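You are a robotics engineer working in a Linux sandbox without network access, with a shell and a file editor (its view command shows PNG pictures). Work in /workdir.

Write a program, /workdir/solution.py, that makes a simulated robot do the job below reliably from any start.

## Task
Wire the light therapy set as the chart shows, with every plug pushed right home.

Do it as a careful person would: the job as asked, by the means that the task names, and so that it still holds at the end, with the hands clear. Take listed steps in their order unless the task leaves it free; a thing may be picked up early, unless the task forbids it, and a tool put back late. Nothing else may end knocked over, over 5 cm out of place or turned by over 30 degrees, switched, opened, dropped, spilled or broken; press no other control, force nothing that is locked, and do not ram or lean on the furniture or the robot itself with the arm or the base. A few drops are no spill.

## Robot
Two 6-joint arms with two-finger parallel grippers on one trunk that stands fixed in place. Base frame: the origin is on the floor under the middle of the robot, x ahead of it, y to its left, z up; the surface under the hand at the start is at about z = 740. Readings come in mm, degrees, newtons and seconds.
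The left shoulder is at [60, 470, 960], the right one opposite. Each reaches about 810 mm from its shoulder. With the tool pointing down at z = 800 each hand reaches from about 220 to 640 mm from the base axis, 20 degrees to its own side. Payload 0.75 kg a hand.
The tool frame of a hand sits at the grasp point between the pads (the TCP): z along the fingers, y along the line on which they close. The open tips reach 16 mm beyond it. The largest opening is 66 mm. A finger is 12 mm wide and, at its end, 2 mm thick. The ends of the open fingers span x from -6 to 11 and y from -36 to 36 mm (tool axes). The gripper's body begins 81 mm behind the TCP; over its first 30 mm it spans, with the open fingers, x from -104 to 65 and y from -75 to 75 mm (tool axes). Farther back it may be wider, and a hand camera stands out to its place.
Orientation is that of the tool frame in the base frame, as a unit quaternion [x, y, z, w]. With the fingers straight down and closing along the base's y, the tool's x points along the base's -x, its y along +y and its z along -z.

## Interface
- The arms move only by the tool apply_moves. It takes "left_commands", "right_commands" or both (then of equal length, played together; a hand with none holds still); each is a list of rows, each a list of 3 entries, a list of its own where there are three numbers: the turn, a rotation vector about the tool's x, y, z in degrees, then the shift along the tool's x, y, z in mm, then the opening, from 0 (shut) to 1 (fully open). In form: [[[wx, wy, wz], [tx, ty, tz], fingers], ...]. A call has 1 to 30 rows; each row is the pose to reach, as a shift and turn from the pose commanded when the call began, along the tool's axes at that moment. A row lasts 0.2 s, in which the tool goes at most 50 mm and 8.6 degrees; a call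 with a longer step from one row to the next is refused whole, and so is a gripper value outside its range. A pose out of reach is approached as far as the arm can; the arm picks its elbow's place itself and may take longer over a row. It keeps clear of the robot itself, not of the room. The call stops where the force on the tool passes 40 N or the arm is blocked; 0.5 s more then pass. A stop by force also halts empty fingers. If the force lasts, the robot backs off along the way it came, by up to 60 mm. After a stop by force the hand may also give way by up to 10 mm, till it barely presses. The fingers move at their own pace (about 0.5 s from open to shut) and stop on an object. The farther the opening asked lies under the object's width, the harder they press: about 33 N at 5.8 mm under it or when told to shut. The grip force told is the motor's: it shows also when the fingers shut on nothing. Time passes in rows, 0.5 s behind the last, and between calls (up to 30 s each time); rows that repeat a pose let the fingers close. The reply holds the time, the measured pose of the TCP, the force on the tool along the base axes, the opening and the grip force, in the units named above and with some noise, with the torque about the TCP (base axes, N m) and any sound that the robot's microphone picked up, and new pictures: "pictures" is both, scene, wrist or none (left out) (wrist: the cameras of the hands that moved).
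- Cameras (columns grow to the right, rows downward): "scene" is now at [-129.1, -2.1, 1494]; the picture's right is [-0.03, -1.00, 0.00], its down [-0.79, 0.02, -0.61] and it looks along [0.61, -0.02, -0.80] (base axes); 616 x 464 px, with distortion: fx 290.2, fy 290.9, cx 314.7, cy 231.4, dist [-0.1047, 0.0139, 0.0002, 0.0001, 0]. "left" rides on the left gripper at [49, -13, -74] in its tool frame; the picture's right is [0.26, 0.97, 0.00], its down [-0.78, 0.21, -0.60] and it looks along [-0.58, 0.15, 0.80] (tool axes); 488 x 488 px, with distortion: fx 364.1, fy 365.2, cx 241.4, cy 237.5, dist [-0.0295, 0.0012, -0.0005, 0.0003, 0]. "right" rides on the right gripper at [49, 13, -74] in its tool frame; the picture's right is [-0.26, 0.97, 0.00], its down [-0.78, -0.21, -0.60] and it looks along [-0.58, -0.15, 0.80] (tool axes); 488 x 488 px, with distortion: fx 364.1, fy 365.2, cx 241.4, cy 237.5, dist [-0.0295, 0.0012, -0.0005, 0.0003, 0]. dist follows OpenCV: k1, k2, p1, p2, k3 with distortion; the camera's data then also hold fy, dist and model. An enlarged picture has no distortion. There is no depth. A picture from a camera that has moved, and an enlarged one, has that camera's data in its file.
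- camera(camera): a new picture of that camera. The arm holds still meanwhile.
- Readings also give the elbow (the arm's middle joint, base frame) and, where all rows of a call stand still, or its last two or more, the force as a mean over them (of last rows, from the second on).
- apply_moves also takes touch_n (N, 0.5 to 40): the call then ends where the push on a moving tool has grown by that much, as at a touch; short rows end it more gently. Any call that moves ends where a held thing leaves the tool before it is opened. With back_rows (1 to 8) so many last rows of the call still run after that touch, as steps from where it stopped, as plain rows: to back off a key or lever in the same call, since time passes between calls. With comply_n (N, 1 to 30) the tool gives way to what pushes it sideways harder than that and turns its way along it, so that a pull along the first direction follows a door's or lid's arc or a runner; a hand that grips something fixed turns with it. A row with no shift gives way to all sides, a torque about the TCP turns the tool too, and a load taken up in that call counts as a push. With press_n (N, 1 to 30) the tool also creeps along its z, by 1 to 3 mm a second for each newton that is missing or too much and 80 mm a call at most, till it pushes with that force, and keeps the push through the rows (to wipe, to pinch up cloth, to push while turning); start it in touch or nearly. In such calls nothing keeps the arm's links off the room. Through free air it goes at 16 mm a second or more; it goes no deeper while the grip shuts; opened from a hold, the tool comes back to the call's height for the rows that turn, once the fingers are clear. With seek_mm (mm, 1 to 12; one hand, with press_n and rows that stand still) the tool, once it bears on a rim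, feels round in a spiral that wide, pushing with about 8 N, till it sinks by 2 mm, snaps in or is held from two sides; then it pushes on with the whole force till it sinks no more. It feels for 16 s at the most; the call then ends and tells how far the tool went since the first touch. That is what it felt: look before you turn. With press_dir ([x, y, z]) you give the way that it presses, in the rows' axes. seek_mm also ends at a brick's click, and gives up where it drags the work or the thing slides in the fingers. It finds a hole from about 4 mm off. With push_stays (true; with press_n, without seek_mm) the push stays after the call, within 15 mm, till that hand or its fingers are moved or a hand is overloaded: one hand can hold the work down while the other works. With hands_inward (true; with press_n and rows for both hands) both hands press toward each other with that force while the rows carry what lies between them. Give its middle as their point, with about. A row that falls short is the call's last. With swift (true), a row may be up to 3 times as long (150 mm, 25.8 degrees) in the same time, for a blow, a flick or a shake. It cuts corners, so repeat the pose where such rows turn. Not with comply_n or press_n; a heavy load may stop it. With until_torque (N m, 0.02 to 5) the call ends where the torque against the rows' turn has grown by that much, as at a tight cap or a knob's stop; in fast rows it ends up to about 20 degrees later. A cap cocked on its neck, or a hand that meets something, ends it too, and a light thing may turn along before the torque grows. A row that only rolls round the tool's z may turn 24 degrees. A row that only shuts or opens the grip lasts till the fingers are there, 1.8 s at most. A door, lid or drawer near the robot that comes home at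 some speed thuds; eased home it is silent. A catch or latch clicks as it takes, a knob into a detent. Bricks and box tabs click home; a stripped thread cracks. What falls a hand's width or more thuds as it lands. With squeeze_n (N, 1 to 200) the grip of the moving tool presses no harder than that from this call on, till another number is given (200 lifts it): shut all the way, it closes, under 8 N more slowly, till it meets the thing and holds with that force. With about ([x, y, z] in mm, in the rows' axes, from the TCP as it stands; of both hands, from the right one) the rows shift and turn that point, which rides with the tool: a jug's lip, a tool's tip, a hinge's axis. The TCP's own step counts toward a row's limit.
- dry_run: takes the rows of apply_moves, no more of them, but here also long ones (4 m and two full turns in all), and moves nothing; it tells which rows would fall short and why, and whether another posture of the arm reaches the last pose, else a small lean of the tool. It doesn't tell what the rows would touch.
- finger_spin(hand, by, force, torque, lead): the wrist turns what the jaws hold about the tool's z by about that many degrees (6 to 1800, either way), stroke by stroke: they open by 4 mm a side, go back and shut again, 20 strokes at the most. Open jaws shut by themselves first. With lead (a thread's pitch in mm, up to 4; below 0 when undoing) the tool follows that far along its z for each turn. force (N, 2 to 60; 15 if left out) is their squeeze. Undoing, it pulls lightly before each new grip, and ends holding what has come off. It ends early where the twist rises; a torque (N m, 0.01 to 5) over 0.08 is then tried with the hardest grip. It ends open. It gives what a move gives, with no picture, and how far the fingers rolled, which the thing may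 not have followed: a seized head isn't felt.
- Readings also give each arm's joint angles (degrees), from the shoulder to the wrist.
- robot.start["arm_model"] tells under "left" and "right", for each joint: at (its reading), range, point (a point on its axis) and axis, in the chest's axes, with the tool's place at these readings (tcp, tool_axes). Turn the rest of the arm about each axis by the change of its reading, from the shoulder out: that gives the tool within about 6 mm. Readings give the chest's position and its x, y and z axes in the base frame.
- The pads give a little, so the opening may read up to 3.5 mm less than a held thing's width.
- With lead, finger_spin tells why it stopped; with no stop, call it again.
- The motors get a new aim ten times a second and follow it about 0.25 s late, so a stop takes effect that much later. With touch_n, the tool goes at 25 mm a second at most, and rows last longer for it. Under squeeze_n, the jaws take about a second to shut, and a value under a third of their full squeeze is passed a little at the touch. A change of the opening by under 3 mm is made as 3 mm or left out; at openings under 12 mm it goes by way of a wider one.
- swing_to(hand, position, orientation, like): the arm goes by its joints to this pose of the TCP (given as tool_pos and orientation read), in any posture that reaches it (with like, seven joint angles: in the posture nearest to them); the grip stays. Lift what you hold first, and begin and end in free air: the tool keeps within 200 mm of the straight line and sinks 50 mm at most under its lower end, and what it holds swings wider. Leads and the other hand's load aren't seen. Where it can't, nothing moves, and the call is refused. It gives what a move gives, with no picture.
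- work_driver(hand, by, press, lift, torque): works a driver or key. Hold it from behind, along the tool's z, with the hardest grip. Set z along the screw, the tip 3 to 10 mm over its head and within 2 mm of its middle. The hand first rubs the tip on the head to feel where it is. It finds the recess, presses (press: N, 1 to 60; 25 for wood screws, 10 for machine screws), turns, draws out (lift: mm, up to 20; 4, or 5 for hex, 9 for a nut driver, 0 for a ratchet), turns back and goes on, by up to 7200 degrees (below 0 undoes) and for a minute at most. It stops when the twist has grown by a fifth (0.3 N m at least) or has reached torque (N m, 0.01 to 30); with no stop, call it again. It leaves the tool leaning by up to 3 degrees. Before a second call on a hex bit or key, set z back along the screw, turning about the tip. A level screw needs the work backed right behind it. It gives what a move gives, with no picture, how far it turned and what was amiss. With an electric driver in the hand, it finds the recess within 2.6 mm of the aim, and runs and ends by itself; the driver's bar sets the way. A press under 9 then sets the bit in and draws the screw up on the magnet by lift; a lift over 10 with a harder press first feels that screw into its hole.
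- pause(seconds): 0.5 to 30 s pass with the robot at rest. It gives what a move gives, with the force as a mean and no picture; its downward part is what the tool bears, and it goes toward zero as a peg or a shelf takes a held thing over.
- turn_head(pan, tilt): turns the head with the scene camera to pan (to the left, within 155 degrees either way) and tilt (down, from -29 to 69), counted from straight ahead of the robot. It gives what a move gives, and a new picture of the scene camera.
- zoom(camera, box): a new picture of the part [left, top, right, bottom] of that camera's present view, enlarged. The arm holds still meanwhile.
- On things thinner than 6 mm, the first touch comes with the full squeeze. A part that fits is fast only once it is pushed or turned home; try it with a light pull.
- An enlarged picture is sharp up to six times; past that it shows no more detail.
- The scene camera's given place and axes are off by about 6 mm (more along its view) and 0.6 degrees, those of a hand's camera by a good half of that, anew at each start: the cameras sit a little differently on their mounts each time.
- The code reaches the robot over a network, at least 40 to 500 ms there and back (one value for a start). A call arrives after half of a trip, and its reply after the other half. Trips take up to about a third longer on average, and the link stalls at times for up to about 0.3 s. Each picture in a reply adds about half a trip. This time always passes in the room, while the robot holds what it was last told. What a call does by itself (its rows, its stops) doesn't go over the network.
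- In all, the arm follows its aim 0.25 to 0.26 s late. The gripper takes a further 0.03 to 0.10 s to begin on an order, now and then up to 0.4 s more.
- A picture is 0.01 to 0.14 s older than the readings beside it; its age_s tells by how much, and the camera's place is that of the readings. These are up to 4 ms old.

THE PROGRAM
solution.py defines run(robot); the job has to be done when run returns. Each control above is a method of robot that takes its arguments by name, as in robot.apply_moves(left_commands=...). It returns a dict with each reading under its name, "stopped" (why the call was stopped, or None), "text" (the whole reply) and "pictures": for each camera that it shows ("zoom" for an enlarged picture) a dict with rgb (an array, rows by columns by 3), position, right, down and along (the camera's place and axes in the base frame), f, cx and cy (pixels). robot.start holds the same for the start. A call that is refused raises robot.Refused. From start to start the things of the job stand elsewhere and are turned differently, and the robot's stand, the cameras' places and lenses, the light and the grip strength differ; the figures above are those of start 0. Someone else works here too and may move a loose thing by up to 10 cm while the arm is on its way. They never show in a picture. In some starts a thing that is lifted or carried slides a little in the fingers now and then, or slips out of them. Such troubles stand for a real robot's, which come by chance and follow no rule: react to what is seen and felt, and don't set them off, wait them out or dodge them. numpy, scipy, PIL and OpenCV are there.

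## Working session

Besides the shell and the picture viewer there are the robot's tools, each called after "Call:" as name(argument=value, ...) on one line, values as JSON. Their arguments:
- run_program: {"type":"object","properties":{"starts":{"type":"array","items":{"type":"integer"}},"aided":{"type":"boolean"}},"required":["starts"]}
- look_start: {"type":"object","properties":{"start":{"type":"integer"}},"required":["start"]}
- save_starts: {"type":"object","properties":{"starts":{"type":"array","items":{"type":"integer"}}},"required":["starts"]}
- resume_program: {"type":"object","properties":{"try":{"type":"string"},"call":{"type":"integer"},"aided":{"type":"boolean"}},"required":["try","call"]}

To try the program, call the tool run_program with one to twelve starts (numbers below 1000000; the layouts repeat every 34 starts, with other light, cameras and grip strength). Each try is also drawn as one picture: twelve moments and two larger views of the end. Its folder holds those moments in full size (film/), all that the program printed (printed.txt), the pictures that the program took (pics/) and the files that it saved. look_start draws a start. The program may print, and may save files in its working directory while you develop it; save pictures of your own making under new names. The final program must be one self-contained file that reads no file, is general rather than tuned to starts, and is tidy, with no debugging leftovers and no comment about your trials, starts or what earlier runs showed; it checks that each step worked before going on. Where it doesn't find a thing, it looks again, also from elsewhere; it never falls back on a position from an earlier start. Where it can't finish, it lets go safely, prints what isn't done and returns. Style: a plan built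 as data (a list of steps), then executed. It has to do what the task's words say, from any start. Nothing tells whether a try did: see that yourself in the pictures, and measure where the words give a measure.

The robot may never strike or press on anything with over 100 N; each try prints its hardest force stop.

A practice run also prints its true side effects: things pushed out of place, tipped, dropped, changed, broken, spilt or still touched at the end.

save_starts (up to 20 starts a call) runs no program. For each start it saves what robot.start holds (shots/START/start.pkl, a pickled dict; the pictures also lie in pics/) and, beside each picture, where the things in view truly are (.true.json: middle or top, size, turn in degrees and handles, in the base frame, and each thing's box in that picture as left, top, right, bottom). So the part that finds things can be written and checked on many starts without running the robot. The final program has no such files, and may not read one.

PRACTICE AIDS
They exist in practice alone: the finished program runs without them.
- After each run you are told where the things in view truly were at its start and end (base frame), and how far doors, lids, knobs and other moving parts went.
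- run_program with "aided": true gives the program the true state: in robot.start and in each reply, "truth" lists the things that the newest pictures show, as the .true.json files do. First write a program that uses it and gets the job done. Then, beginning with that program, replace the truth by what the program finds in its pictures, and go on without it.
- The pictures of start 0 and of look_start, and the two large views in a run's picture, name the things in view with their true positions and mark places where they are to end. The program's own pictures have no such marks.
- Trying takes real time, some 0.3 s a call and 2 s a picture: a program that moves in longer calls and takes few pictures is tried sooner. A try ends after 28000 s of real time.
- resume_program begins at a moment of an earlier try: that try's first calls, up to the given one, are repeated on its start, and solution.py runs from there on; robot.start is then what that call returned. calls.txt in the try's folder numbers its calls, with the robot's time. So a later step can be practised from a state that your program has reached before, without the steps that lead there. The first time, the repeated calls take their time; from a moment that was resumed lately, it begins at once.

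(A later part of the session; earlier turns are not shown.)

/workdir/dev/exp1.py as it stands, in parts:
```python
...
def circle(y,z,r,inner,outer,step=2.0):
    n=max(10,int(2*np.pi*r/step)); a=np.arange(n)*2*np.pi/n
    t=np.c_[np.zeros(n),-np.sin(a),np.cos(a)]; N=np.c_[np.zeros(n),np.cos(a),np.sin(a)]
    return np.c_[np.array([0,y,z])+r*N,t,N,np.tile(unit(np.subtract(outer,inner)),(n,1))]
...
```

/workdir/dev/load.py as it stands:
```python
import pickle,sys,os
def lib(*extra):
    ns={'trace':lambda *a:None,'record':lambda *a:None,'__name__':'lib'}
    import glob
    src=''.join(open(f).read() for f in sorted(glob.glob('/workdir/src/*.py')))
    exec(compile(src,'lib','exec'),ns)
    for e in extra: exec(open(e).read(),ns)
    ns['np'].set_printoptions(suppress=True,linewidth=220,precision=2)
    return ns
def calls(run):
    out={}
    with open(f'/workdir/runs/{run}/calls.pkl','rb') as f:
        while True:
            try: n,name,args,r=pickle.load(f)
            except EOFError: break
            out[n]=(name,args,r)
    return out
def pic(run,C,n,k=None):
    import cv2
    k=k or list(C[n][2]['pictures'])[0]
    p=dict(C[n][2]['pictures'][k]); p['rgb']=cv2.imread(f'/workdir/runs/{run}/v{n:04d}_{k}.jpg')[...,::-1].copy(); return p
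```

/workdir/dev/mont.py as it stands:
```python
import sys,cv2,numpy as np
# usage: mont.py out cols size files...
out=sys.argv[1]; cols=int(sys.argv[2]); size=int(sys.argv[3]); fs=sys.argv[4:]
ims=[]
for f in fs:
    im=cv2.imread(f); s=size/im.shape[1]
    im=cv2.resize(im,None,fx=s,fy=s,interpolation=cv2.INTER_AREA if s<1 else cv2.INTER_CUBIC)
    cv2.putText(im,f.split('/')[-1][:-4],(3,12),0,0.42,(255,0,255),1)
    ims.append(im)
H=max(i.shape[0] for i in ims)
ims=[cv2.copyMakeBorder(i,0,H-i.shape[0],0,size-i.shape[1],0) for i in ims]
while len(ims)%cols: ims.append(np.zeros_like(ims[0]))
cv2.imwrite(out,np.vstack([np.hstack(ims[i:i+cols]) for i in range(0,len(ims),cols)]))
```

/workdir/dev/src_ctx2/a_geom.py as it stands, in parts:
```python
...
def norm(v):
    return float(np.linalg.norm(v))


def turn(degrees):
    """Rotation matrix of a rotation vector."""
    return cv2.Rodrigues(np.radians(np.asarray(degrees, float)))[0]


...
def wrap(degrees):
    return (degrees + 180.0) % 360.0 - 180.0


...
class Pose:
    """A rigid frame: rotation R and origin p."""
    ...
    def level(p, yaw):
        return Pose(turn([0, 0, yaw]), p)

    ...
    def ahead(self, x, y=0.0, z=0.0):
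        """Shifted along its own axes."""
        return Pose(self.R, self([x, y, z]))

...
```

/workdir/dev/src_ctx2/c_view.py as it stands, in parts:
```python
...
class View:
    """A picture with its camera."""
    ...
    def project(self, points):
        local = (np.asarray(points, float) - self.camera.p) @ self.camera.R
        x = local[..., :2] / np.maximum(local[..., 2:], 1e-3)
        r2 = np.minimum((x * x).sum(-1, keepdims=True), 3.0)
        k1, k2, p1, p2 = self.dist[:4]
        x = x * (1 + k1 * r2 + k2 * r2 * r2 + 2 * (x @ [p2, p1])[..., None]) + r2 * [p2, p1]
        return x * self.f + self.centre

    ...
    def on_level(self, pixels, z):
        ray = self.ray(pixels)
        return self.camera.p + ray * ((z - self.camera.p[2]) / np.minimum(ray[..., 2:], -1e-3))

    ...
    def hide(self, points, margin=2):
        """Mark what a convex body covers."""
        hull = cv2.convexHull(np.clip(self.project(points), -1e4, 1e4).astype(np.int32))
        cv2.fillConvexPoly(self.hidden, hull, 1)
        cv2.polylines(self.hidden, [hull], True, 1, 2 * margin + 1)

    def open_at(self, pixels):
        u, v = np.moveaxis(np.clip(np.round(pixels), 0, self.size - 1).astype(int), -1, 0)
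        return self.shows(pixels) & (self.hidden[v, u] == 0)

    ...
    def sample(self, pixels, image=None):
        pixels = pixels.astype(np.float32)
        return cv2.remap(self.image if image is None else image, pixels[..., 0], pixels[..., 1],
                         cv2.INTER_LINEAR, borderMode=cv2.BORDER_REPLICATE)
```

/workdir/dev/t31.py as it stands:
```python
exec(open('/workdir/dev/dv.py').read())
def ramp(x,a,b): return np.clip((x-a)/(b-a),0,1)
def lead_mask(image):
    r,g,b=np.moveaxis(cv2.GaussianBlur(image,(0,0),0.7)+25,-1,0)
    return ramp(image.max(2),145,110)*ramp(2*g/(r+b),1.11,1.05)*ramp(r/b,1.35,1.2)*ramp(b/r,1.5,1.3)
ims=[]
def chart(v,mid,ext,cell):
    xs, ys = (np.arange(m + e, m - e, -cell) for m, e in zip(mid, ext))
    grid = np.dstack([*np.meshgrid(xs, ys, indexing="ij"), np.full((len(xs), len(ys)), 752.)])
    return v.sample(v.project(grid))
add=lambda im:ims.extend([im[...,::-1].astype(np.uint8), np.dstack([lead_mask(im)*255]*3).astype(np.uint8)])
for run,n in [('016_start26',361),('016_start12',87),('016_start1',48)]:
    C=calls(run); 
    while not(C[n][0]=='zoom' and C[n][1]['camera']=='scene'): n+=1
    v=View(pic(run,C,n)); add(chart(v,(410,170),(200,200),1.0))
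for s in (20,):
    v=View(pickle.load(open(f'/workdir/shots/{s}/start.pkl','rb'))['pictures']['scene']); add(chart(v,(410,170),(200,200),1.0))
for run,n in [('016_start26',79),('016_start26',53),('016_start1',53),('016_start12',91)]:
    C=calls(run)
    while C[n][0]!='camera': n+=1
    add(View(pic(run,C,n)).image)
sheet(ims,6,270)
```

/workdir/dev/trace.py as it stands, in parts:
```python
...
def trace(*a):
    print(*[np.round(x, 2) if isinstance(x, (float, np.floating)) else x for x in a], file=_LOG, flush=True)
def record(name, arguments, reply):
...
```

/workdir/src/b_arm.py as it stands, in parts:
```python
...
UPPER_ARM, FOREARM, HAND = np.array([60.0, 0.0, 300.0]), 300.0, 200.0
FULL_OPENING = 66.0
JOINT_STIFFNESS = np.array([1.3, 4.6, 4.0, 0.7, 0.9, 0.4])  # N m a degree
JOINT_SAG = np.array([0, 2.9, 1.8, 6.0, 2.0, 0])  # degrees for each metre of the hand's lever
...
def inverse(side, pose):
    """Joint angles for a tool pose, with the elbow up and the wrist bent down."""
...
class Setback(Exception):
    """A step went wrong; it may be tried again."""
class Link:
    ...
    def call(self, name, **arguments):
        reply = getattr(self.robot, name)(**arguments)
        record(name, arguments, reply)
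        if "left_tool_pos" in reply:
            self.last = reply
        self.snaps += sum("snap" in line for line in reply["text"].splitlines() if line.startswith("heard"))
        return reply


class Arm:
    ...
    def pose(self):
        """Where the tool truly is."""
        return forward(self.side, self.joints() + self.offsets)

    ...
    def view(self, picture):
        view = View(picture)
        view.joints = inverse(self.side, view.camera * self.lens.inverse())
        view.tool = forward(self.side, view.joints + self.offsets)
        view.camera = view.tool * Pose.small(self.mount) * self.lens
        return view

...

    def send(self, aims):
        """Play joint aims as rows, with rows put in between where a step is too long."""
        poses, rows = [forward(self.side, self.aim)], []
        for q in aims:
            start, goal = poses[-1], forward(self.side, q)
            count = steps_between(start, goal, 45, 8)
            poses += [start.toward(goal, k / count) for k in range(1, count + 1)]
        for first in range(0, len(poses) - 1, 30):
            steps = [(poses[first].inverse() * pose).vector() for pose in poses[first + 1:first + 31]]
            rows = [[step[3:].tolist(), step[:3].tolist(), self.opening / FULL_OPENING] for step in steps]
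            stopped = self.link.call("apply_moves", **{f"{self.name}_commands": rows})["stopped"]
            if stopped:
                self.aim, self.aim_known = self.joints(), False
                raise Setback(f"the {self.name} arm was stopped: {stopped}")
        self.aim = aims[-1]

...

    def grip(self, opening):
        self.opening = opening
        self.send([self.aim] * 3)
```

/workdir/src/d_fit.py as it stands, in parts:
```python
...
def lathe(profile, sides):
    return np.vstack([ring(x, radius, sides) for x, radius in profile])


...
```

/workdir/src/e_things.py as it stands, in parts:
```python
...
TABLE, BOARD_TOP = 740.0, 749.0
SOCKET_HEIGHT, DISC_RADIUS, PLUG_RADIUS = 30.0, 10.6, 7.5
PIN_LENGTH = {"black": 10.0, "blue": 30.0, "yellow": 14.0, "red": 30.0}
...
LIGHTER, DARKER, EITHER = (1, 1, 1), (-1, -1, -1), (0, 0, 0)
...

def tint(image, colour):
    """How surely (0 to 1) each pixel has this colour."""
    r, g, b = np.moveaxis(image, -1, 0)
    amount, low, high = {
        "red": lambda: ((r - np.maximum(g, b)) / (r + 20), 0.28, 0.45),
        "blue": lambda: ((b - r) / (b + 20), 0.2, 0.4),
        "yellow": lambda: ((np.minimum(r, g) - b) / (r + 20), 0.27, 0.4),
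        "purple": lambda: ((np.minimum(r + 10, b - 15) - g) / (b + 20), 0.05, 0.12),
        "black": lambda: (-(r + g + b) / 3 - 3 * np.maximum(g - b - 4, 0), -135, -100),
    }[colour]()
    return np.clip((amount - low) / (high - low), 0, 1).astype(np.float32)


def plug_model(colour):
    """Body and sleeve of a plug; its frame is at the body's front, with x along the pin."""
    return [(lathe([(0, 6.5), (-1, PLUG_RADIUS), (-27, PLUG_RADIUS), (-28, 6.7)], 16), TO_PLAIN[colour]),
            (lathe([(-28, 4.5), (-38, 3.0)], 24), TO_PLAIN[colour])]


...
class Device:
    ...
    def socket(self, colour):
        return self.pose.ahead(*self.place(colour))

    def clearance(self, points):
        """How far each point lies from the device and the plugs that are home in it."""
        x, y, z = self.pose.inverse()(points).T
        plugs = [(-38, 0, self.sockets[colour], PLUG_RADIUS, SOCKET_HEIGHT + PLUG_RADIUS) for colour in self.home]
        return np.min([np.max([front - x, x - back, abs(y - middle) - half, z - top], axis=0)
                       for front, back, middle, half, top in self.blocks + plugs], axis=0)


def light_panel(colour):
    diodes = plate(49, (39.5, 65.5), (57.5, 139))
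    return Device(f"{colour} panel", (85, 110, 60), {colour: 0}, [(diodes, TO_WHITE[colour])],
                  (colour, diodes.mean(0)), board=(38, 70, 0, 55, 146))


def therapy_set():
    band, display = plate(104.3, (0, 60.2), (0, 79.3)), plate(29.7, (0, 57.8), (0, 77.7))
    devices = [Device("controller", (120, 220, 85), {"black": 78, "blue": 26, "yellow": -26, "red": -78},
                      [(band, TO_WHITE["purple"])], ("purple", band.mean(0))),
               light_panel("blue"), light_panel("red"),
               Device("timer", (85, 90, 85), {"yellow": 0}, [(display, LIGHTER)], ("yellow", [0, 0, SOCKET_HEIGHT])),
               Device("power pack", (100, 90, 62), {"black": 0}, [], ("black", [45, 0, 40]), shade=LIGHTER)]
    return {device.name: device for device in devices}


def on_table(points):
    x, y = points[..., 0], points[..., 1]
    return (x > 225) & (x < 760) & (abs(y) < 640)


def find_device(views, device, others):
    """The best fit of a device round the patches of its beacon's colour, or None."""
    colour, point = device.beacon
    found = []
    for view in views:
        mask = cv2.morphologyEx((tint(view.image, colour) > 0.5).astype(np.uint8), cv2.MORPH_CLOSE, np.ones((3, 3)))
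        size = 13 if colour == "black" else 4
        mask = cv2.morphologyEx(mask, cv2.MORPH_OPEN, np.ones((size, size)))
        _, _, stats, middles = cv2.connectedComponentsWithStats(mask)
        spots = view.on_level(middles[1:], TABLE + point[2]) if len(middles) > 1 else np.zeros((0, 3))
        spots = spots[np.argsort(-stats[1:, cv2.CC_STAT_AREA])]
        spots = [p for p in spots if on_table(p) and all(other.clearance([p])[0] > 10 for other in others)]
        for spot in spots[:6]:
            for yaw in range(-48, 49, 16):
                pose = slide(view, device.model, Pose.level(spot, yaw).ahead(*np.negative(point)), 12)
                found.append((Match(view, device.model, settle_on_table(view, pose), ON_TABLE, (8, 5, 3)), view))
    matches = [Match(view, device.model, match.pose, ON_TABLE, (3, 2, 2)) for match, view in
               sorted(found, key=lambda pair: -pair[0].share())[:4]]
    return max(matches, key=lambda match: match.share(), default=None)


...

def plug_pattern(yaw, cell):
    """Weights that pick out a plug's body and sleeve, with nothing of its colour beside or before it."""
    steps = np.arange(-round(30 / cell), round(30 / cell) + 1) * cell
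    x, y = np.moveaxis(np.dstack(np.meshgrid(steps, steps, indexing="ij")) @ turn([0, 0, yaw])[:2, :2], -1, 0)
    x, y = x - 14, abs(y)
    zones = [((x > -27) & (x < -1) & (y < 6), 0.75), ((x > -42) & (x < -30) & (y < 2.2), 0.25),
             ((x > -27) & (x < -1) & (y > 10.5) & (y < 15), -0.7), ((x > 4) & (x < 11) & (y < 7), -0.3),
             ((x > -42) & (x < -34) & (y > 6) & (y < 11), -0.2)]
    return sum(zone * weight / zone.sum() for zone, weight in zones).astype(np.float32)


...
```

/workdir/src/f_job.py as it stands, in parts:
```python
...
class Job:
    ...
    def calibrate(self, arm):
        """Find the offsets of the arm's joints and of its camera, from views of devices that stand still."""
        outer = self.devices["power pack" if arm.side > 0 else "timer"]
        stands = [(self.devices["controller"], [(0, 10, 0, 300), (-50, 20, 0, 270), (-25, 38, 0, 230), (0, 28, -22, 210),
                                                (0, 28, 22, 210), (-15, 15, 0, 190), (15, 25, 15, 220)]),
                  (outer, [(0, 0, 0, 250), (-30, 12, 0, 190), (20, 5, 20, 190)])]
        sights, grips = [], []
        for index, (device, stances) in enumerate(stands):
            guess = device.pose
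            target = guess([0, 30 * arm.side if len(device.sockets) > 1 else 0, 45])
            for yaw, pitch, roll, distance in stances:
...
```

View /workdir/dev/m.png

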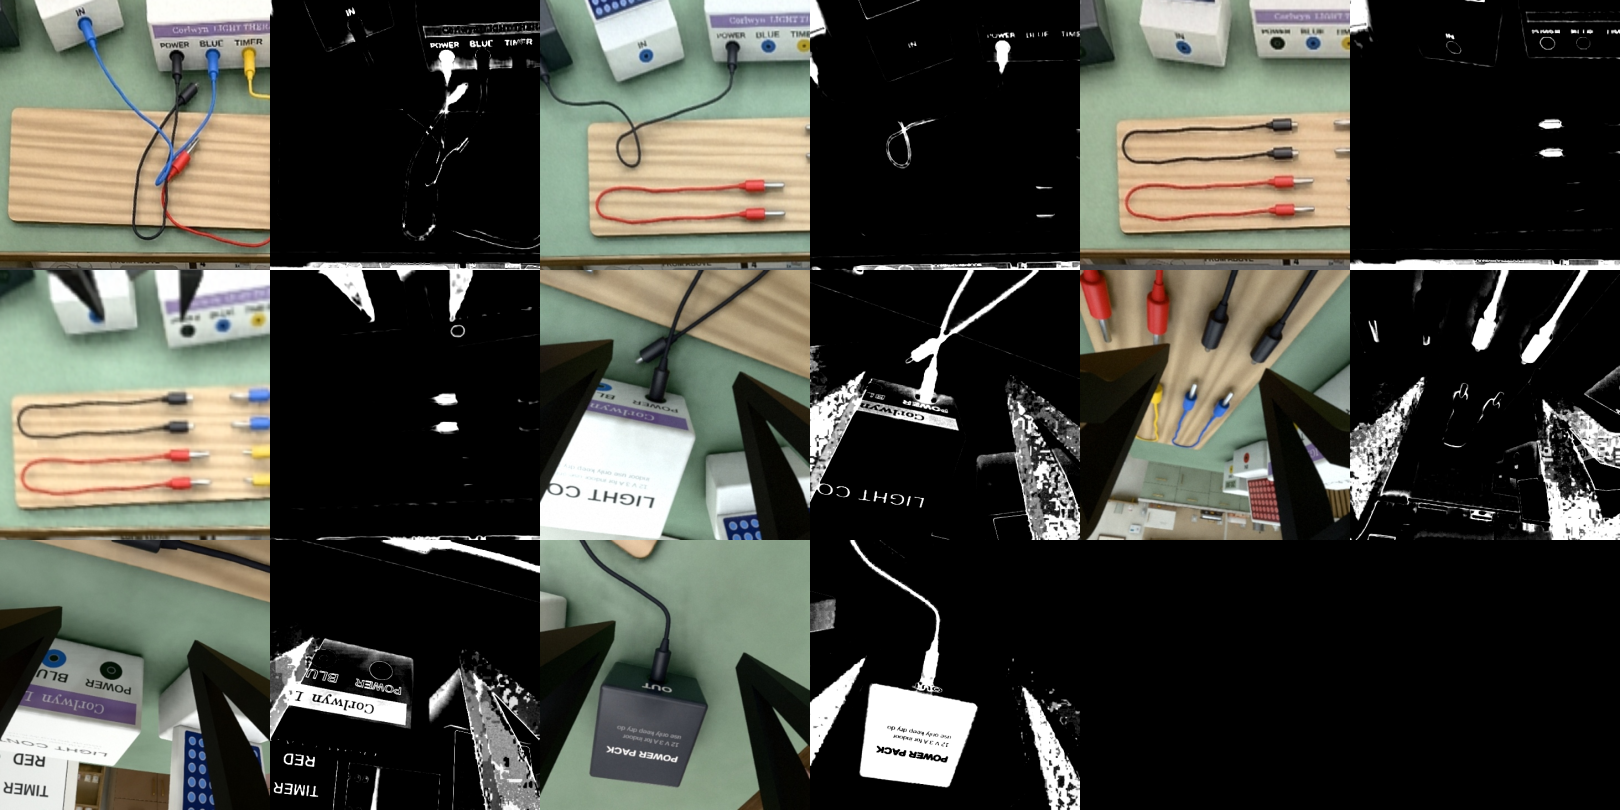

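```bash
cd /workdir && for s in 12 1 26; do f=runs/016_start$s/trace.txt; echo "== $s"; echo gap $(grep "^  gap" $f | sed 's/[][]/ /g' | awk '{printf "%s(%s) ", $2,$3}'); echo insp $(grep "^inspect" $f | sed 's/power pack/pack/; s/ panel/P/' | awk '{printf "%s ", $3}'); echo close $(grep "^close" $f | awk '{printf "%s ", $2}'); echo shut $(grep "^shut" $f | awk '{printf "%s ", $2}');  echo plug $(grep "^sight plug" $f | awk '{printf "%s ", $3}'); echo sock $(grep "^sight socket" $f | sed 's/[][,]/ /g' | awk '{printf "%s ", $3}'); grep "^hover" $f | cut -c7-32 | tr '\n' ' '; echo; grep -A1 "^cal" $f | grep -v "^cal\|--\|leads" | awk '{printf "%s ", $NF}'; echo; done; grep -h "heard\|  #.* apply_moves" runs/016_*/trace.txt | sed 's/#[0-9]*//' | sort | uniq -c | cut -c1-200
```

```text
== 12
gap 0.43(-0.84) 0.54(-0.69) 0.75(0.22) 0.84(0.75) 0.81(-0.33) 0.82(-0.83) 0.7(-0.05) 0.93(0.09)
insp 0.74 0.83 0.64 0.78 0.86 0.77 0.59 0.57 0.88 0.83 0.9 0.89 0.85 0.81 0.57 0.57
close 0.88 0.92 0.96 0.95 0.97 0.98 0.97 0.93 0.95 0.93 0.95
shut 13.5 13.5 13.5 13.5 13.5 13.5 13.5 13.5 13.5 13.5 13.5
plug 0.62 0.6 0.54 0.48 0.92 0.91 0.8 0.76 0.94 0.93 0.95 0.94 0.93 0.93 0.9 0.87
sock 0.86 0.84 0.55 0.47 0.95 0.94 0.93 0.86 0.95 0.94 0.95 0.95 0.97 0.96 0.97 0.95
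[0.95, 0.83, 0.43, 0.93] [ [0.97, 0.65, 0.3, 0.96] [4 [0.98, 0.97, 0.87, 0.98] [ [0.95, 0.71, 0.96, 0.95] [ [0.99, 0.85, 0.98, 0.99] [ [0.97, 0.97, 0.85, 0.98] [ [0.99, 0.23, 0.06, 0.99] [ [0.95, 0.82, 0.97, 0.94] [ [0.97, 0.85, 0.94, 0.97] [ [0.94, 0.83, 0.93, 0.94] [ [0.97, 0.87, 0.17, 0.98] [ 
1.7 2.7 3.5 4.2 6.3 6.7 8.2 10.1 10.9 2.9 3.8 4.6 5.7 8.2 8.6 9.9 16.5 22.7 31.4 
== 1
gap 0.45(-0.43) 0.51(-0.47) 0.72(-0.8) 0.88(0.47) 0.76(-0.73) 0.7(-1.41) 0.76(-0.97) 0.82(0.86)
insp 0.88 0.84 0.66 0.74 0.83 0.78 0.56 0.58 0.83 0.8 0.86 0.89 0.81 0.79 0.59 0.59
close 0.91 0.94 0.94 0.91 0.95 0.95 0.94 0.95 0.93 0.87
shut 13.4 13.4 13.4 13.4 13.4 13.4 13.4 13.4 13.4 13.4
plug 0.68 0.62 0.64 0.53 0.85 0.85 0.8 0.83 0.91 0.89 0.9 0.89 0.85 0.84 0.8 0.8
sock 0.88 0.89 0.63 0.6 0.92 0.93 0.85 0.84 0.97 0.94 0.96 0.95 0.95 0.9 0.93 0.95
[0.94, 0.97, 0.81, 0.97] [ [0.96, 0.2, 0.19, 0.96] [4 [0.99, 0.97, 0.85, 0.98] [ [0.91, 0.66, 0.68, 0.93] [ [0.99, 0.85, 0.97, 0.98] [ [0.98, 0.96, 0.84, 0.95] [ [0.97, 0.84, 0.97, 0.97] [ [0.96, 0.84, 0.96, 0.96] [ [0.94, 0.8, 0.95, 0.94] [3 [0.96, 0.83, 0.72, 0.97] [ 
2.6 2.9 2.8 3.6 4.9 5.1 5.4 6.3 6.8 7.0 1.0 2.0 3.1 4.4 6.6 6.7 7.4 9.1 11.2 12.4 
== 26
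gap 0.44(1.62) 0.74(-0.23) 0.79(0.92) 0.79(-0.73) 0.71(-0.88) 0.74(-0.2) 0.78(1.47)
insp 0.83 0.83 0.61 0.82 0.8 0.63 0.59 0.9 0.81 0.87 0.88 0.73 0.79 0.59 0.55
close 0.89 0.96 0.94 0.86 0.94 0.94 0.94 0.89 0.91 0.08 0.91
shut 13.4 13.4 13.4 13.6 13.6 13.4 13.4 13.6 13.4 13.6
plug 0.58 0.57 0.87 0.8 0.73 0.72 0.81 0.8 0.81 0.81 0.84 0.8 0.8 0.81
sock 0.92 0.86 0.95 0.89 0.82 0.76 0.96 0.95 0.95 0.95 0.85 0.95 0.93 0.93
[0.96, 0.93, 0.8, 0.97] [3 [0.43, 0.29, 0.26, 0.45] [ [0.08, 0.09, 0.18] [446.15 [0.97, 0.98, 0.85, 0.96] [ [0.96, 0.84, 0.95, 0.96] [ [0.9, 0.58, 0.95, 0.81] [4 [0.97, 0.83, 0.96, 0.97] [ [0.95, 0.96, 0.22, 0.94] [ [0.96, 0.57, 0.0, 0.96] [3 [0.71, 0.93, 0.56, 0.93] [ [0.94, 0.8, 0.92, 0.93] [3 [0.35, 0.66, 0.65] [376.72 [0.94, 0.86, 0.88, 0.89] [ 
2.9 3.2 5.6 7.8 10.2 10.5 26.5 30.1 31.8 34.2 1.8 3.3 3.9 5.1 6.9 7.4 8.9 10.3 11.0 
     23    apply_moves None ['heard: snap']
```

```bash
cd /workdir && grep -B3 -A3 "^close 0.08" runs/016_start26/trace.txt | grep -v leads | cut -c1-170; grep -A1 "^  gap" runs/016_start26/trace.txt | head -2;  grep -A1 "^  gap" runs/016_start12/trace.txt | head -5; ls runs/016_start26/v036*; grep -A3 "^sight plug 0.48" runs/016_start12/trace.txt | grep "\[s"
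```

```text
hover [0.35, 0.66, 0.65] [376.72  97.99 756.62] [-4.09  2.79  0.12  0.   -0.    0.52]
close 0.08 [383.55  96.16 760.51] [ 6.5   2.79  3.89  0.01 -0.3   2.69]
  [s0366]
SETBACK the red plug has moved
STEP ('red panel', 'red') 366
  gap 0.44 [ 1.62 -0.57  0.04 -0.   -0.01  0.17]
  [s0079]
  gap 0.43 [-0.84 -0.05  0.02 -0.    0.38 -0.65]
  [s0082]
--
  gap 0.54 [-0.69 -0.39 -0.08 -0.   -0.27  0.63]
  [s0118]
runs/016_start26/v0361_zoom.jpg
runs/016_start26/v0362_zoom.jpg
runs/016_start26/v0364_left.jpg
runs/016_start26/v0366_zoom.jpg
runs/016_start26/v0369_zoom.jpg
  [s0102]
```

```bash
cd /workdir && python3 dev/mont.py dev/m.png 3 420 runs/016_start26/v0364_left.jpg runs/016_start26/s0366.jpg runs/016_start26/s0079.jpg runs/016_start12/s0082.jpg runs/016_start12/s0118.jpg runs/016_start12/s0102.jpg
```

```text
(no output)
```

View /workdir/dev/m.png

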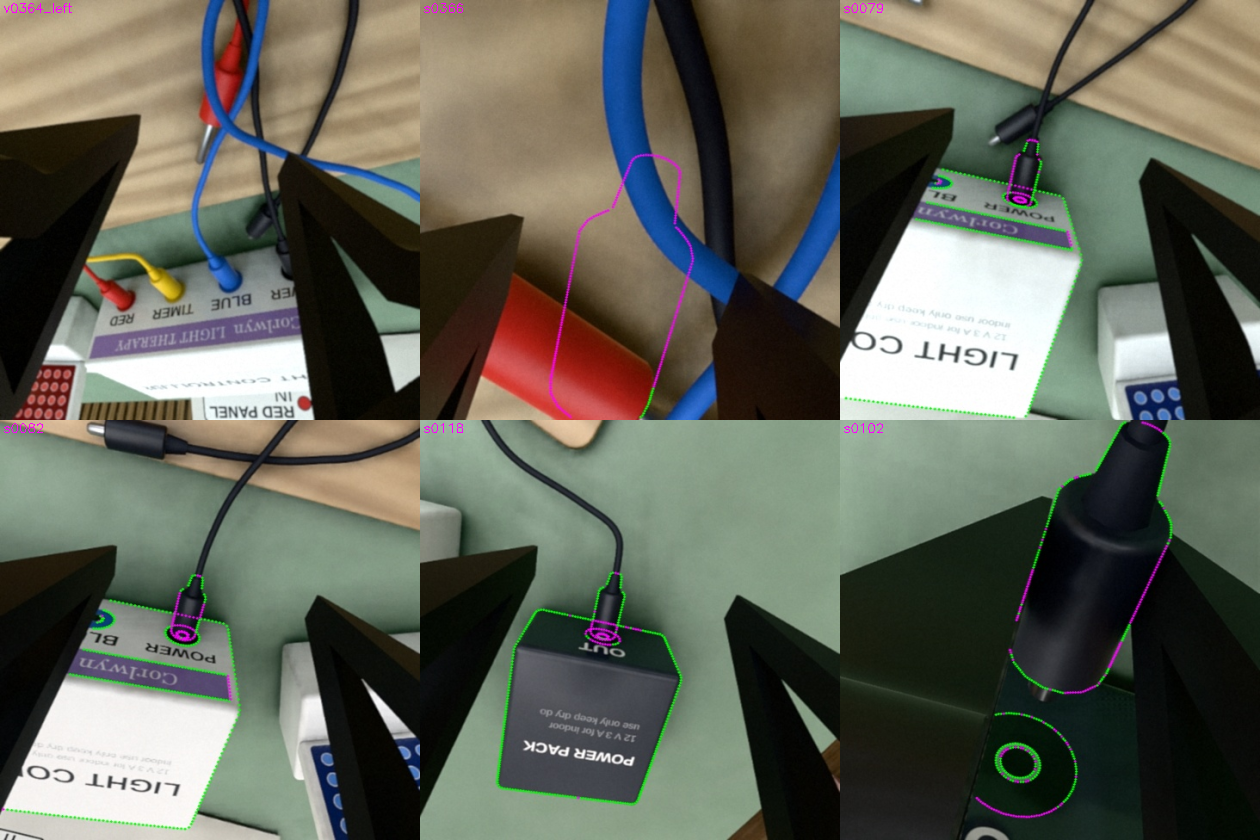

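```bash
cd /workdir && cat > dev/pushes.sh <<'EOF'
for f in "$@"; do echo "== $f"; awk '/^STEP/{if(l)print l; l=""; s=$0; gsub(/[(),\x27]|STEP/,"",s)} / F=/{if(!l)l=s":"; t=$0; sub(/.*tip \[ */,"",t); split(t,a," "); f=$2; sub(/F=/,"",f); l=l" "f"("sprintf("%.0f",a[1])")"} END{print l}' $f/trace.txt; done
EOF
sh dev/pushes.sh runs/016_start1 runs/016_start26
cat > dev/t33.py <<'EOF'
exec(open('/workdir/dev/dv.py').read())
import json
print([ (t['name'],t.get('yaw'),t.get('size')) for t in json.load(open('/workdir/shots/0/pics/000_scene.true.json'))['things'] if 'plug' not in t['name'] and 'lead' not in t['name']])
EOF
python3 dev/t33.py; sed -n 1,25p dev/t22.py
```

```text
== runs/016_start1
 controller black 49: 2.0(3) 3.0(4) 4.0(5) 4.5(6) 5.0(7) 5.5(9) 6.0(10)
 power pack black 84: 2.0(4) 4.0(6) 4.0(8) 4.5(9) 4.5(11)
 controller blue 118: 2.0(5) 4.0(11) 3.5(14) 3.5(17) 3.5(19) 3.5(19) 4.0(20) 4.5(21) 5.0(22) 5.0(24) 5.0(25) 5.5(27) 5.5(29)
 blue panel blue 179: 2.0(5) 4.0(10) 3.5(13) 3.5(16) 3.5(19) 3.5(21) 4.0(22) 4.5(24) 4.5(25) 4.5(27) 5.0(28) 5.0(30)
 controller yellow 221: 2.0(4) 4.0(8) 3.5(9) 4.0(11) 4.5(12) 5.0(13) 5.5(14)
 timer yellow 257: 2.0(4) 4.0(8) 3.5(10) 3.5(11) 4.0(12) 4.5(14)
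 controller red 310: 2.0(7) 4.0(12) 3.5(16) 3.0(19) 3.0(21) 3.0(22) 3.5(25) 3.5(27) 3.5(28) 4.0(29) 4.5(31) 4.5(33)
 red panel red 352: 2.0(5) 4.0(10) 3.5(12) 3.5(15) 3.5(18) 3.5(19) 3.5(20) 4.0(21) 4.5(23) 5.0(24) 5.0(26) 5.0(29) 5.0(31)
== runs/016_start26
 controller black 47: 2.0(4) 3.0(6) 4.0(10) 4.0(11)
 controller blue 120: 2.0(7) 4.0(13) 3.5(18) 3.0(20) 3.0(22) 3.0(24) 3.0(26) 3.0(28) 3.0(30) 3.0(32)
 blue panel blue 178: 2.0(7) 4.0(13) 3.5(15) 3.5(18) 3.5(20) 4.0(21) 4.5(22) 5.0(23) 5.5(25) 5.5(27) 5.5(28) 5.5(30)
 controller yellow 220: 2.0(4) 3.0(5) 4.0(8) 4.0(10) 4.5(11) 5.0(11) 5.5(12) 6.0(13) 6.5(14) 7.0(15) 7.5(16)
 timer yellow 260: 2.0(5) 4.0(8) 4.0(9) 4.5(11) 5.0(12) 5.5(13) 6.0(14) 6.0(16) 6.0(17)
 controller red 316: 2.0(6) 4.0(12) 3.5(15) 3.5(18) 3.5(20) 3.5(21) 4.0(21) 4.5(23) 5.0(25) 5.0(26) 5.5(28) 5.5(29) 5.5(31)
 red panel red 366: 2.0(7) 4.0(12) 3.5(15) 3.5(18) 3.5(20) 3.5(21) 4.0(21) 5.0(22) 5.5(23) 5.5(25) 6.0(27) 6.0(28) 6.0(32) 6.0(34)
[('light controller', -91.0, [220.0, 120.0, 85.0]), ('blue light panel', -88.0, [110.0, 85.0, 146.0]), ('power pack', -105.0, [90.0, 100.0, 62.0])]
"""Offline: can every socket be reached in every layout?"""
exec(open('/workdir/dev/dv.py').read())
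import json,time,glob
class R: pass
def truth(start):
    out={}
    for f in glob.glob(f'/workdir/shots/{start}/pics/*.true.json'):
        t=json.load(open(f))
        for x in (t if isinstance(t,list) else t['things']): out.setdefault(x['name'],x)
    return out
for start in range(34):
    r=R(); r.start=pickle.load(open(f'/workdir/shots/{start}/start.pkl','rb')); job=Job(r); T=truth(start); miss=[]
    for n,d in job.devices.items():
        t=[v for k,v in T.items() if all(w in k for w in n.split())]
        if not t: miss.append(n); continue
        t=t[0]; yaw=(t['yaw']+90+45)%90-45
        d.pose=Pose.level([*t['centre'][:2],740],yaw).ahead(-d.size[0]/2)
    row=[]; t0=time.time()
    for n,c in PLAN:
        d=job.devices[n]
        if d.pose is None: row.append('   ?   '); continue
        w=job.ways_in(d.socket(c),c)
        b=min(w,key=lambda x:x[0]) if w else None
        row.append(f"{b[1].name[0]}{b[0]:4.1f}/{b[2]}/{b[3]:<3d}"+('*' if len({x[1] for x in w})>1 else ' ') if b else '  NONE  '); d.home.add(c)
    print(start,' '.join(row),round(time.time()-t0,1))
```

```bash
cd /workdir && rm -rf dev/src_ctx3 && cp -r src dev/src_ctx3 && python3 - <<'EOF'
import re
# ---- arm
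p='src/b_arm.py'; s=open(p).read()
s=s.replace('''        reply = getattr(self.robot, name)(**arguments)
        record(name, arguments, reply)
''','''        try:
            reply = getattr(self.robot, name)(**arguments)
        except self.robot.Refused as refusal:
            raise Setback(f"{name} was refused: {refusal}") from refusal
        record(name, arguments, reply)
''')
s=s.replace('''    def send(self, aims):
        """Play joint aims as rows, with rows put in between where a step is too long."""
''','''    def send(self, aims, **options):
        """Play joint aims as rows, with rows put in between where a step is too long."""
''')
s=s.replace('''**{f"{self.name}_commands": rows})["stopped"]''','''**{f"{self.name}_commands": rows}, **options)["stopped"]''')
s=s.replace('''    def grip(self, opening):
        self.opening = opening
        self.send([self.aim] * 3)
''','''    def grip(self, opening, squeeze=FULL_SQUEEZE):
        self.opening = opening
        self.send([self.aim] * (3 if squeeze == FULL_SQUEEZE else 10), squeeze_n=squeeze)
''')
s=s.replace("FULL_OPENING = 66.0\n","FULL_OPENING, FULL_SQUEEZE = 66.0, 200\n")
open(p,'w').write(s)
# ---- view
p='src/c_view.py'; s=open(p).read()
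s=s.replace('''                         cv2.INTER_LINEAR, borderMode=cv2.BORDER_REPLICATE)

''','''                         cv2.INTER_LINEAR, borderMode=cv2.BORDER_REPLICATE)

    def level_grid(self, middle, extent, z, cell):
        """Points of a level, round a middle and so far as the picture covers them, with their pixels."""
        corners = self.on_level(self.size * [(0, 0), (0, 1), (1, 0), (1, 1)], z)[:, :2]
        low = np.maximum(np.subtract(middle[:2], extent), corners.min(0))
        high = np.maximum(np.minimum(np.add(middle[:2], extent), corners.max(0)), low + cell)
        x, y = np.meshgrid(*(np.arange(a, b, cell) for a, b in zip(low, high)), indexing="ij")
        points = np.dstack([x, y, np.full(x.shape, z)])
        return points, self.project(points)
''')
open(p,'w').write(s)
# ---- things
p='src/e_things.py'; s=open(p).read()
a=s.index('def tint('); b=s.index('def plug_model')
s=s[:a]+'''def tint(image, colour):
    """How surely (0 to 1) each pixel has this colour."""
    r, g, b = np.moveaxis(image, -1, 0)
    ramps = {
        "red": lambda: [((r - np.maximum(g, b)) / (r + 20), 0.28, 0.45)],
        "blue": lambda: [((b - r) / (b + 20), 0.2, 0.4)],
        "yellow": lambda: [((np.minimum(r, g) - b) / (r + 20), 0.27, 0.4)],
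        "purple": lambda: [((np.minimum(r + 10, b - 15) - g) / (b + 20), 0.05, 0.12)],
        "wooden": lambda: [(r / (b + 1), 1.12, 1.18)],
        "dark": lambda: [((r + g + b) / 3 + 3 * np.maximum(g - b - 4, 0), 135, 100)],
        "black": lambda: [(image.max(-1), 145, 110), ((2 * g + 50) / (r + b + 50), 1.11, 1.05),
                          ((r + 25) / (b + 25), 1.35, 1.2), ((b + 25) / (r + 25), 1.5, 1.3)],
    }[colour]()
    return np.prod([np.clip((x - no) / (yes - no), 0, 1) for x, no, yes in ramps], axis=0, dtype=np.float32)


'''+s[b:]
a=s.index('    def clearance(self, points)'); b=s.index('def light_panel')
s=s[:a]+'''    def solids(self):
        """Blocks (front, back, middle, half width, top) that hold the device and the plugs that are home in it."""
        return self.blocks + [(-38, 0, self.sockets[colour], PLUG_RADIUS, SOCKET_HEIGHT + PLUG_RADIUS) for colour in self.home]

    def clearance(self, points):
        x, y, z = self.pose.inverse()(points).T
        return np.min([np.max([front - x, x - back, abs(y - middle) - half, z - top], axis=0)
                       for front, back, middle, half, top in self.solids()], axis=0)

    def hide_in(self, view):
        """Mark what the device and its plugs cover."""
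        for front, back, _, half, top in self.blocks:
            view.hide(self.pose([(x, y, z) for x in (front, back) for y in (-half, half) for z in (0, top)]))
        for colour in self.home:
            view.hide(self.socket(colour)(lathe([(0, PLUG_RADIUS + 1), (-28, PLUG_RADIUS + 1), (-38, 4)], 12)))


'''+s[b:]
s=s.replace('("black", [45, 0, 40]), shade=LIGHTER)','("dark", [45, 0, 40]), shade=LIGHTER)').replace('size = 13 if colour == "black" else 4','size = round(view.f[0] / (45 if colour == "dark" else 145))')
a=s.index('def plug_pattern')
s=s[:a]+'''# Zones (from x, to x, from |y|, to |y|, weight) in which a lead's colour counts for or against a find.
PLUG_PATTERN = [(-13, 13, 0, 6, 0.75), (-28, -16, 0, 2.2, 0.25), (-13, 13, 10.5, 15, -0.7), (18, 25, 0, 7, -0.3),
                (-28, -20, 6, 11, -0.2)]
CORD_PATTERN = [(-9, 9, 0, 1.6, 1.0), (-9, 9, 4.5, 14, -2.0)]


def spot(view, colour, pattern, middle, extent, z, cell):
    """The level poses at which a pattern fits the patches of one colour, with their scores, best first."""
    points, pixels = view.level_grid(middle, extent, z, cell)
    chart = tint(view.sample(pixels, cv2.GaussianBlur(view.image, (0, 0), 0.7)), colour) * view.open_at(pixels)
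    steps = np.arange(-round(30 / cell), round(30 / cell) + 1) * cell
    window, yaws, scores = np.dstack(np.meshgrid(steps, steps, indexing="ij")), np.arange(0, 360, 10), []
    for yaw in yaws:
        x, y = np.moveaxis(window @ turn([0, 0, yaw])[:2, :2], -1, 0)
        zones = [((x > back) & (x < front) & (abs(y) >= near) & (abs(y) < far), weight)
                 for back, front, near, far, weight in pattern]
        scores.append(cv2.filter2D(chart, -1, sum(zone * weight / zone.sum() for zone, weight in zones).astype(np.float32)))
    best, way, found = np.max(scores, axis=0) * on_table(points), np.argmax(scores, axis=0), []
    while best.max() > 0.5 and len(found) < 40:
        i, j = np.unravel_index(best.argmax(), best.shape)
        found.append((float(best[i, j]), Pose.level(points[i, j], yaws[way[i, j]])))
        cv2.circle(best, (int(j), int(i)), int(14 / cell), 0, -1)
    return found


def spot_plugs(view, colour, middle, extent, cell):
    found = spot(view, colour, PLUG_PATTERN, middle, extent, BOARD_TOP + PLUG_RADIUS, cell)
    return [(score, pose.ahead(14)) for score, pose in found[:6]]
'''
open(p,'w').write(s)
EOF
cat > dev/t34.py <<'EOF'
exec(open('/workdir/dev/dv.py').read())
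import json,time
bad=0; lo={c:[] for c in PIN_LENGTH}; hi={c:[] for c in PIN_LENGTH}
t0=time.time()
for s in range(34):
    v=View(pickle.load(open(f'/workdir/shots/{s}/start.pkl','rb'))['pictures']['scene']); T=json.load(open(f'/workdir/shots/{s}/pics/000_scene.true.json'))['things']
    for c in PIN_LENGTH:
        P=[np.array(t['centre']) for t in T if t['name']==c+' plug']; want=-90 if c in('black','red') else 90
        f=spot_plugs(v,c,(360,0),(120,500),1.5)
        ok=[min(norm((p.ahead(PIN_LENGTH[c]/2-19).p-q)[:2]) for q in P)<16 and abs(wrap(p.yaw-want))<25 for _,p in f]
        g=[sc for (sc,_),o in zip(f,ok) if o]; b=[sc for (sc,_),o in zip(f,ok) if not o]
        lo[c].append(g[1] if len(g)>1 else 0); hi[c].append(max(b,default=0))
for c in lo: print(c,np.sort(lo[c])[:8].round(2),np.sort(hi[c])[-6:].round(2))
print(time.time()-t0)
C=calls('016_start26')
for n in (81,89,361): print([(round(sc,2),p.p[:2].round().tolist(),round(p.yaw)) for sc,p in spot_plugs(View(pic('016_start26',C,n)),'black',(470,0),(250,620),1.5)])
EOF
python3 dev/t34.py
```

```text
black [0. 0. 0. 0. 0. 0. 0. 0.] [0.8  0.8  0.8  0.81 0.86 0.87]
blue [0.   0.   0.52 0.55 0.73 0.74 0.75 0.76] [0.79 0.8  0.81 0.83 0.83 0.86]
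yellow [0.   0.   0.61 0.75 0.76 0.77 0.78 0.78] [0.79 0.79 0.79 0.81 0.86 0.9 ]
red [0.   0.55 0.83 0.86 0.86 0.9  0.91 0.91] [0.78 0.79 0.79 0.81 0.89 0.96]
28.75963807106018
[(0.89, [480.0, 82.0], -40), (0.76, [446.0, 111.0], 140), (0.67, [503.0, 560.0], -170), (0.61, [684.0, 460.0], 0), (0.59, [537.0, 112.0], 10), (0.58, [525.0, 556.0], -130)]
[(0.9, [478.0, 82.0], -40), (0.76, [450.0, 113.0], 130), (0.62, [684.0, 460.0], 0), (0.6, [537.0, 112.0], 10), (0.57, [436.0, 118.0], 140), (0.57, [486.0, 102.0], -160)]
[(0.91, [479.0, 78.0], -50), (0.82, [454.0, 111.0], 130), (0.69, [440.0, 117.0], 140), (0.62, [684.0, 460.0], 0), (0.58, [487.0, 560.0], -170), (0.56, [486.0, 103.0], -160)]
```

```bash
cd /workdir && python3 - <<'EOF'
p='src/e_things.py'; s=open(p).read()
s=s.replace('''        "black": lambda: [(image.max(-1), 145, 110), ((2 * g + 50) / (r + b + 50), 1.11, 1.05),
                          ((r + 25) / (b + 25), 1.35, 1.2), ((b + 25) / (r + 25), 1.5, 1.3)],
''','''        "black": lambda: [(image.max(-1) + 1.5 * abs(r - b), 175, 130), ((2 * g + 50) / (r + b + 50), 1.11, 1.06)],
''')
open(p,'w').write(s)
s=open('dev/t31.py').read()
a=s.index('def lead_mask'); b=s.index('ims=[]')
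s=s[:a]+'''def lead_mask(image): return tint(cv2.GaussianBlur(image,(0,0),0.7),'black')
'''+s[b:]
open('dev/t31.py','w').write(s.replace('for s in (20,)','for s in (28,)'))
EOF
sed -i "s/for c in PIN_LENGTH:$/for c in ['black']:/" dev/t34.py; python3 dev/t34.py | grep -v "^[bry][le][dul]"; python3 dev/t31.py
```

```text
black [0.   0.52 0.53 0.7  0.73 0.78 0.78 0.78] [0.82 0.83 0.84 0.89 0.9  0.94]
7.507673978805542
[(0.89, [480.0, 82.0], -40), (0.76, [451.0, 113.0], 130), (0.7, [500.0, 559.0], -170), (0.6, [434.0, 112.0], 150), (0.59, [684.0, 460.0], 0), (0.56, [522.0, 555.0], -130)]
[(0.91, [478.0, 82.0], -40), (0.75, [450.0, 113.0], 130), (0.62, [687.0, 619.0], 0), (0.59, [684.0, 460.0], 0), (0.56, [485.0, 70.0], -50), (0.55, [433.0, 113.0], 150)]
[(0.92, [479.0, 78.0], -50), (0.83, [454.0, 111.0], 130), (0.67, [515.0, 64.0], -80), (0.63, [440.0, 117.0], 140), (0.62, [485.0, 560.0], -170), (0.6, [512.0, 45.0], 90)]
```

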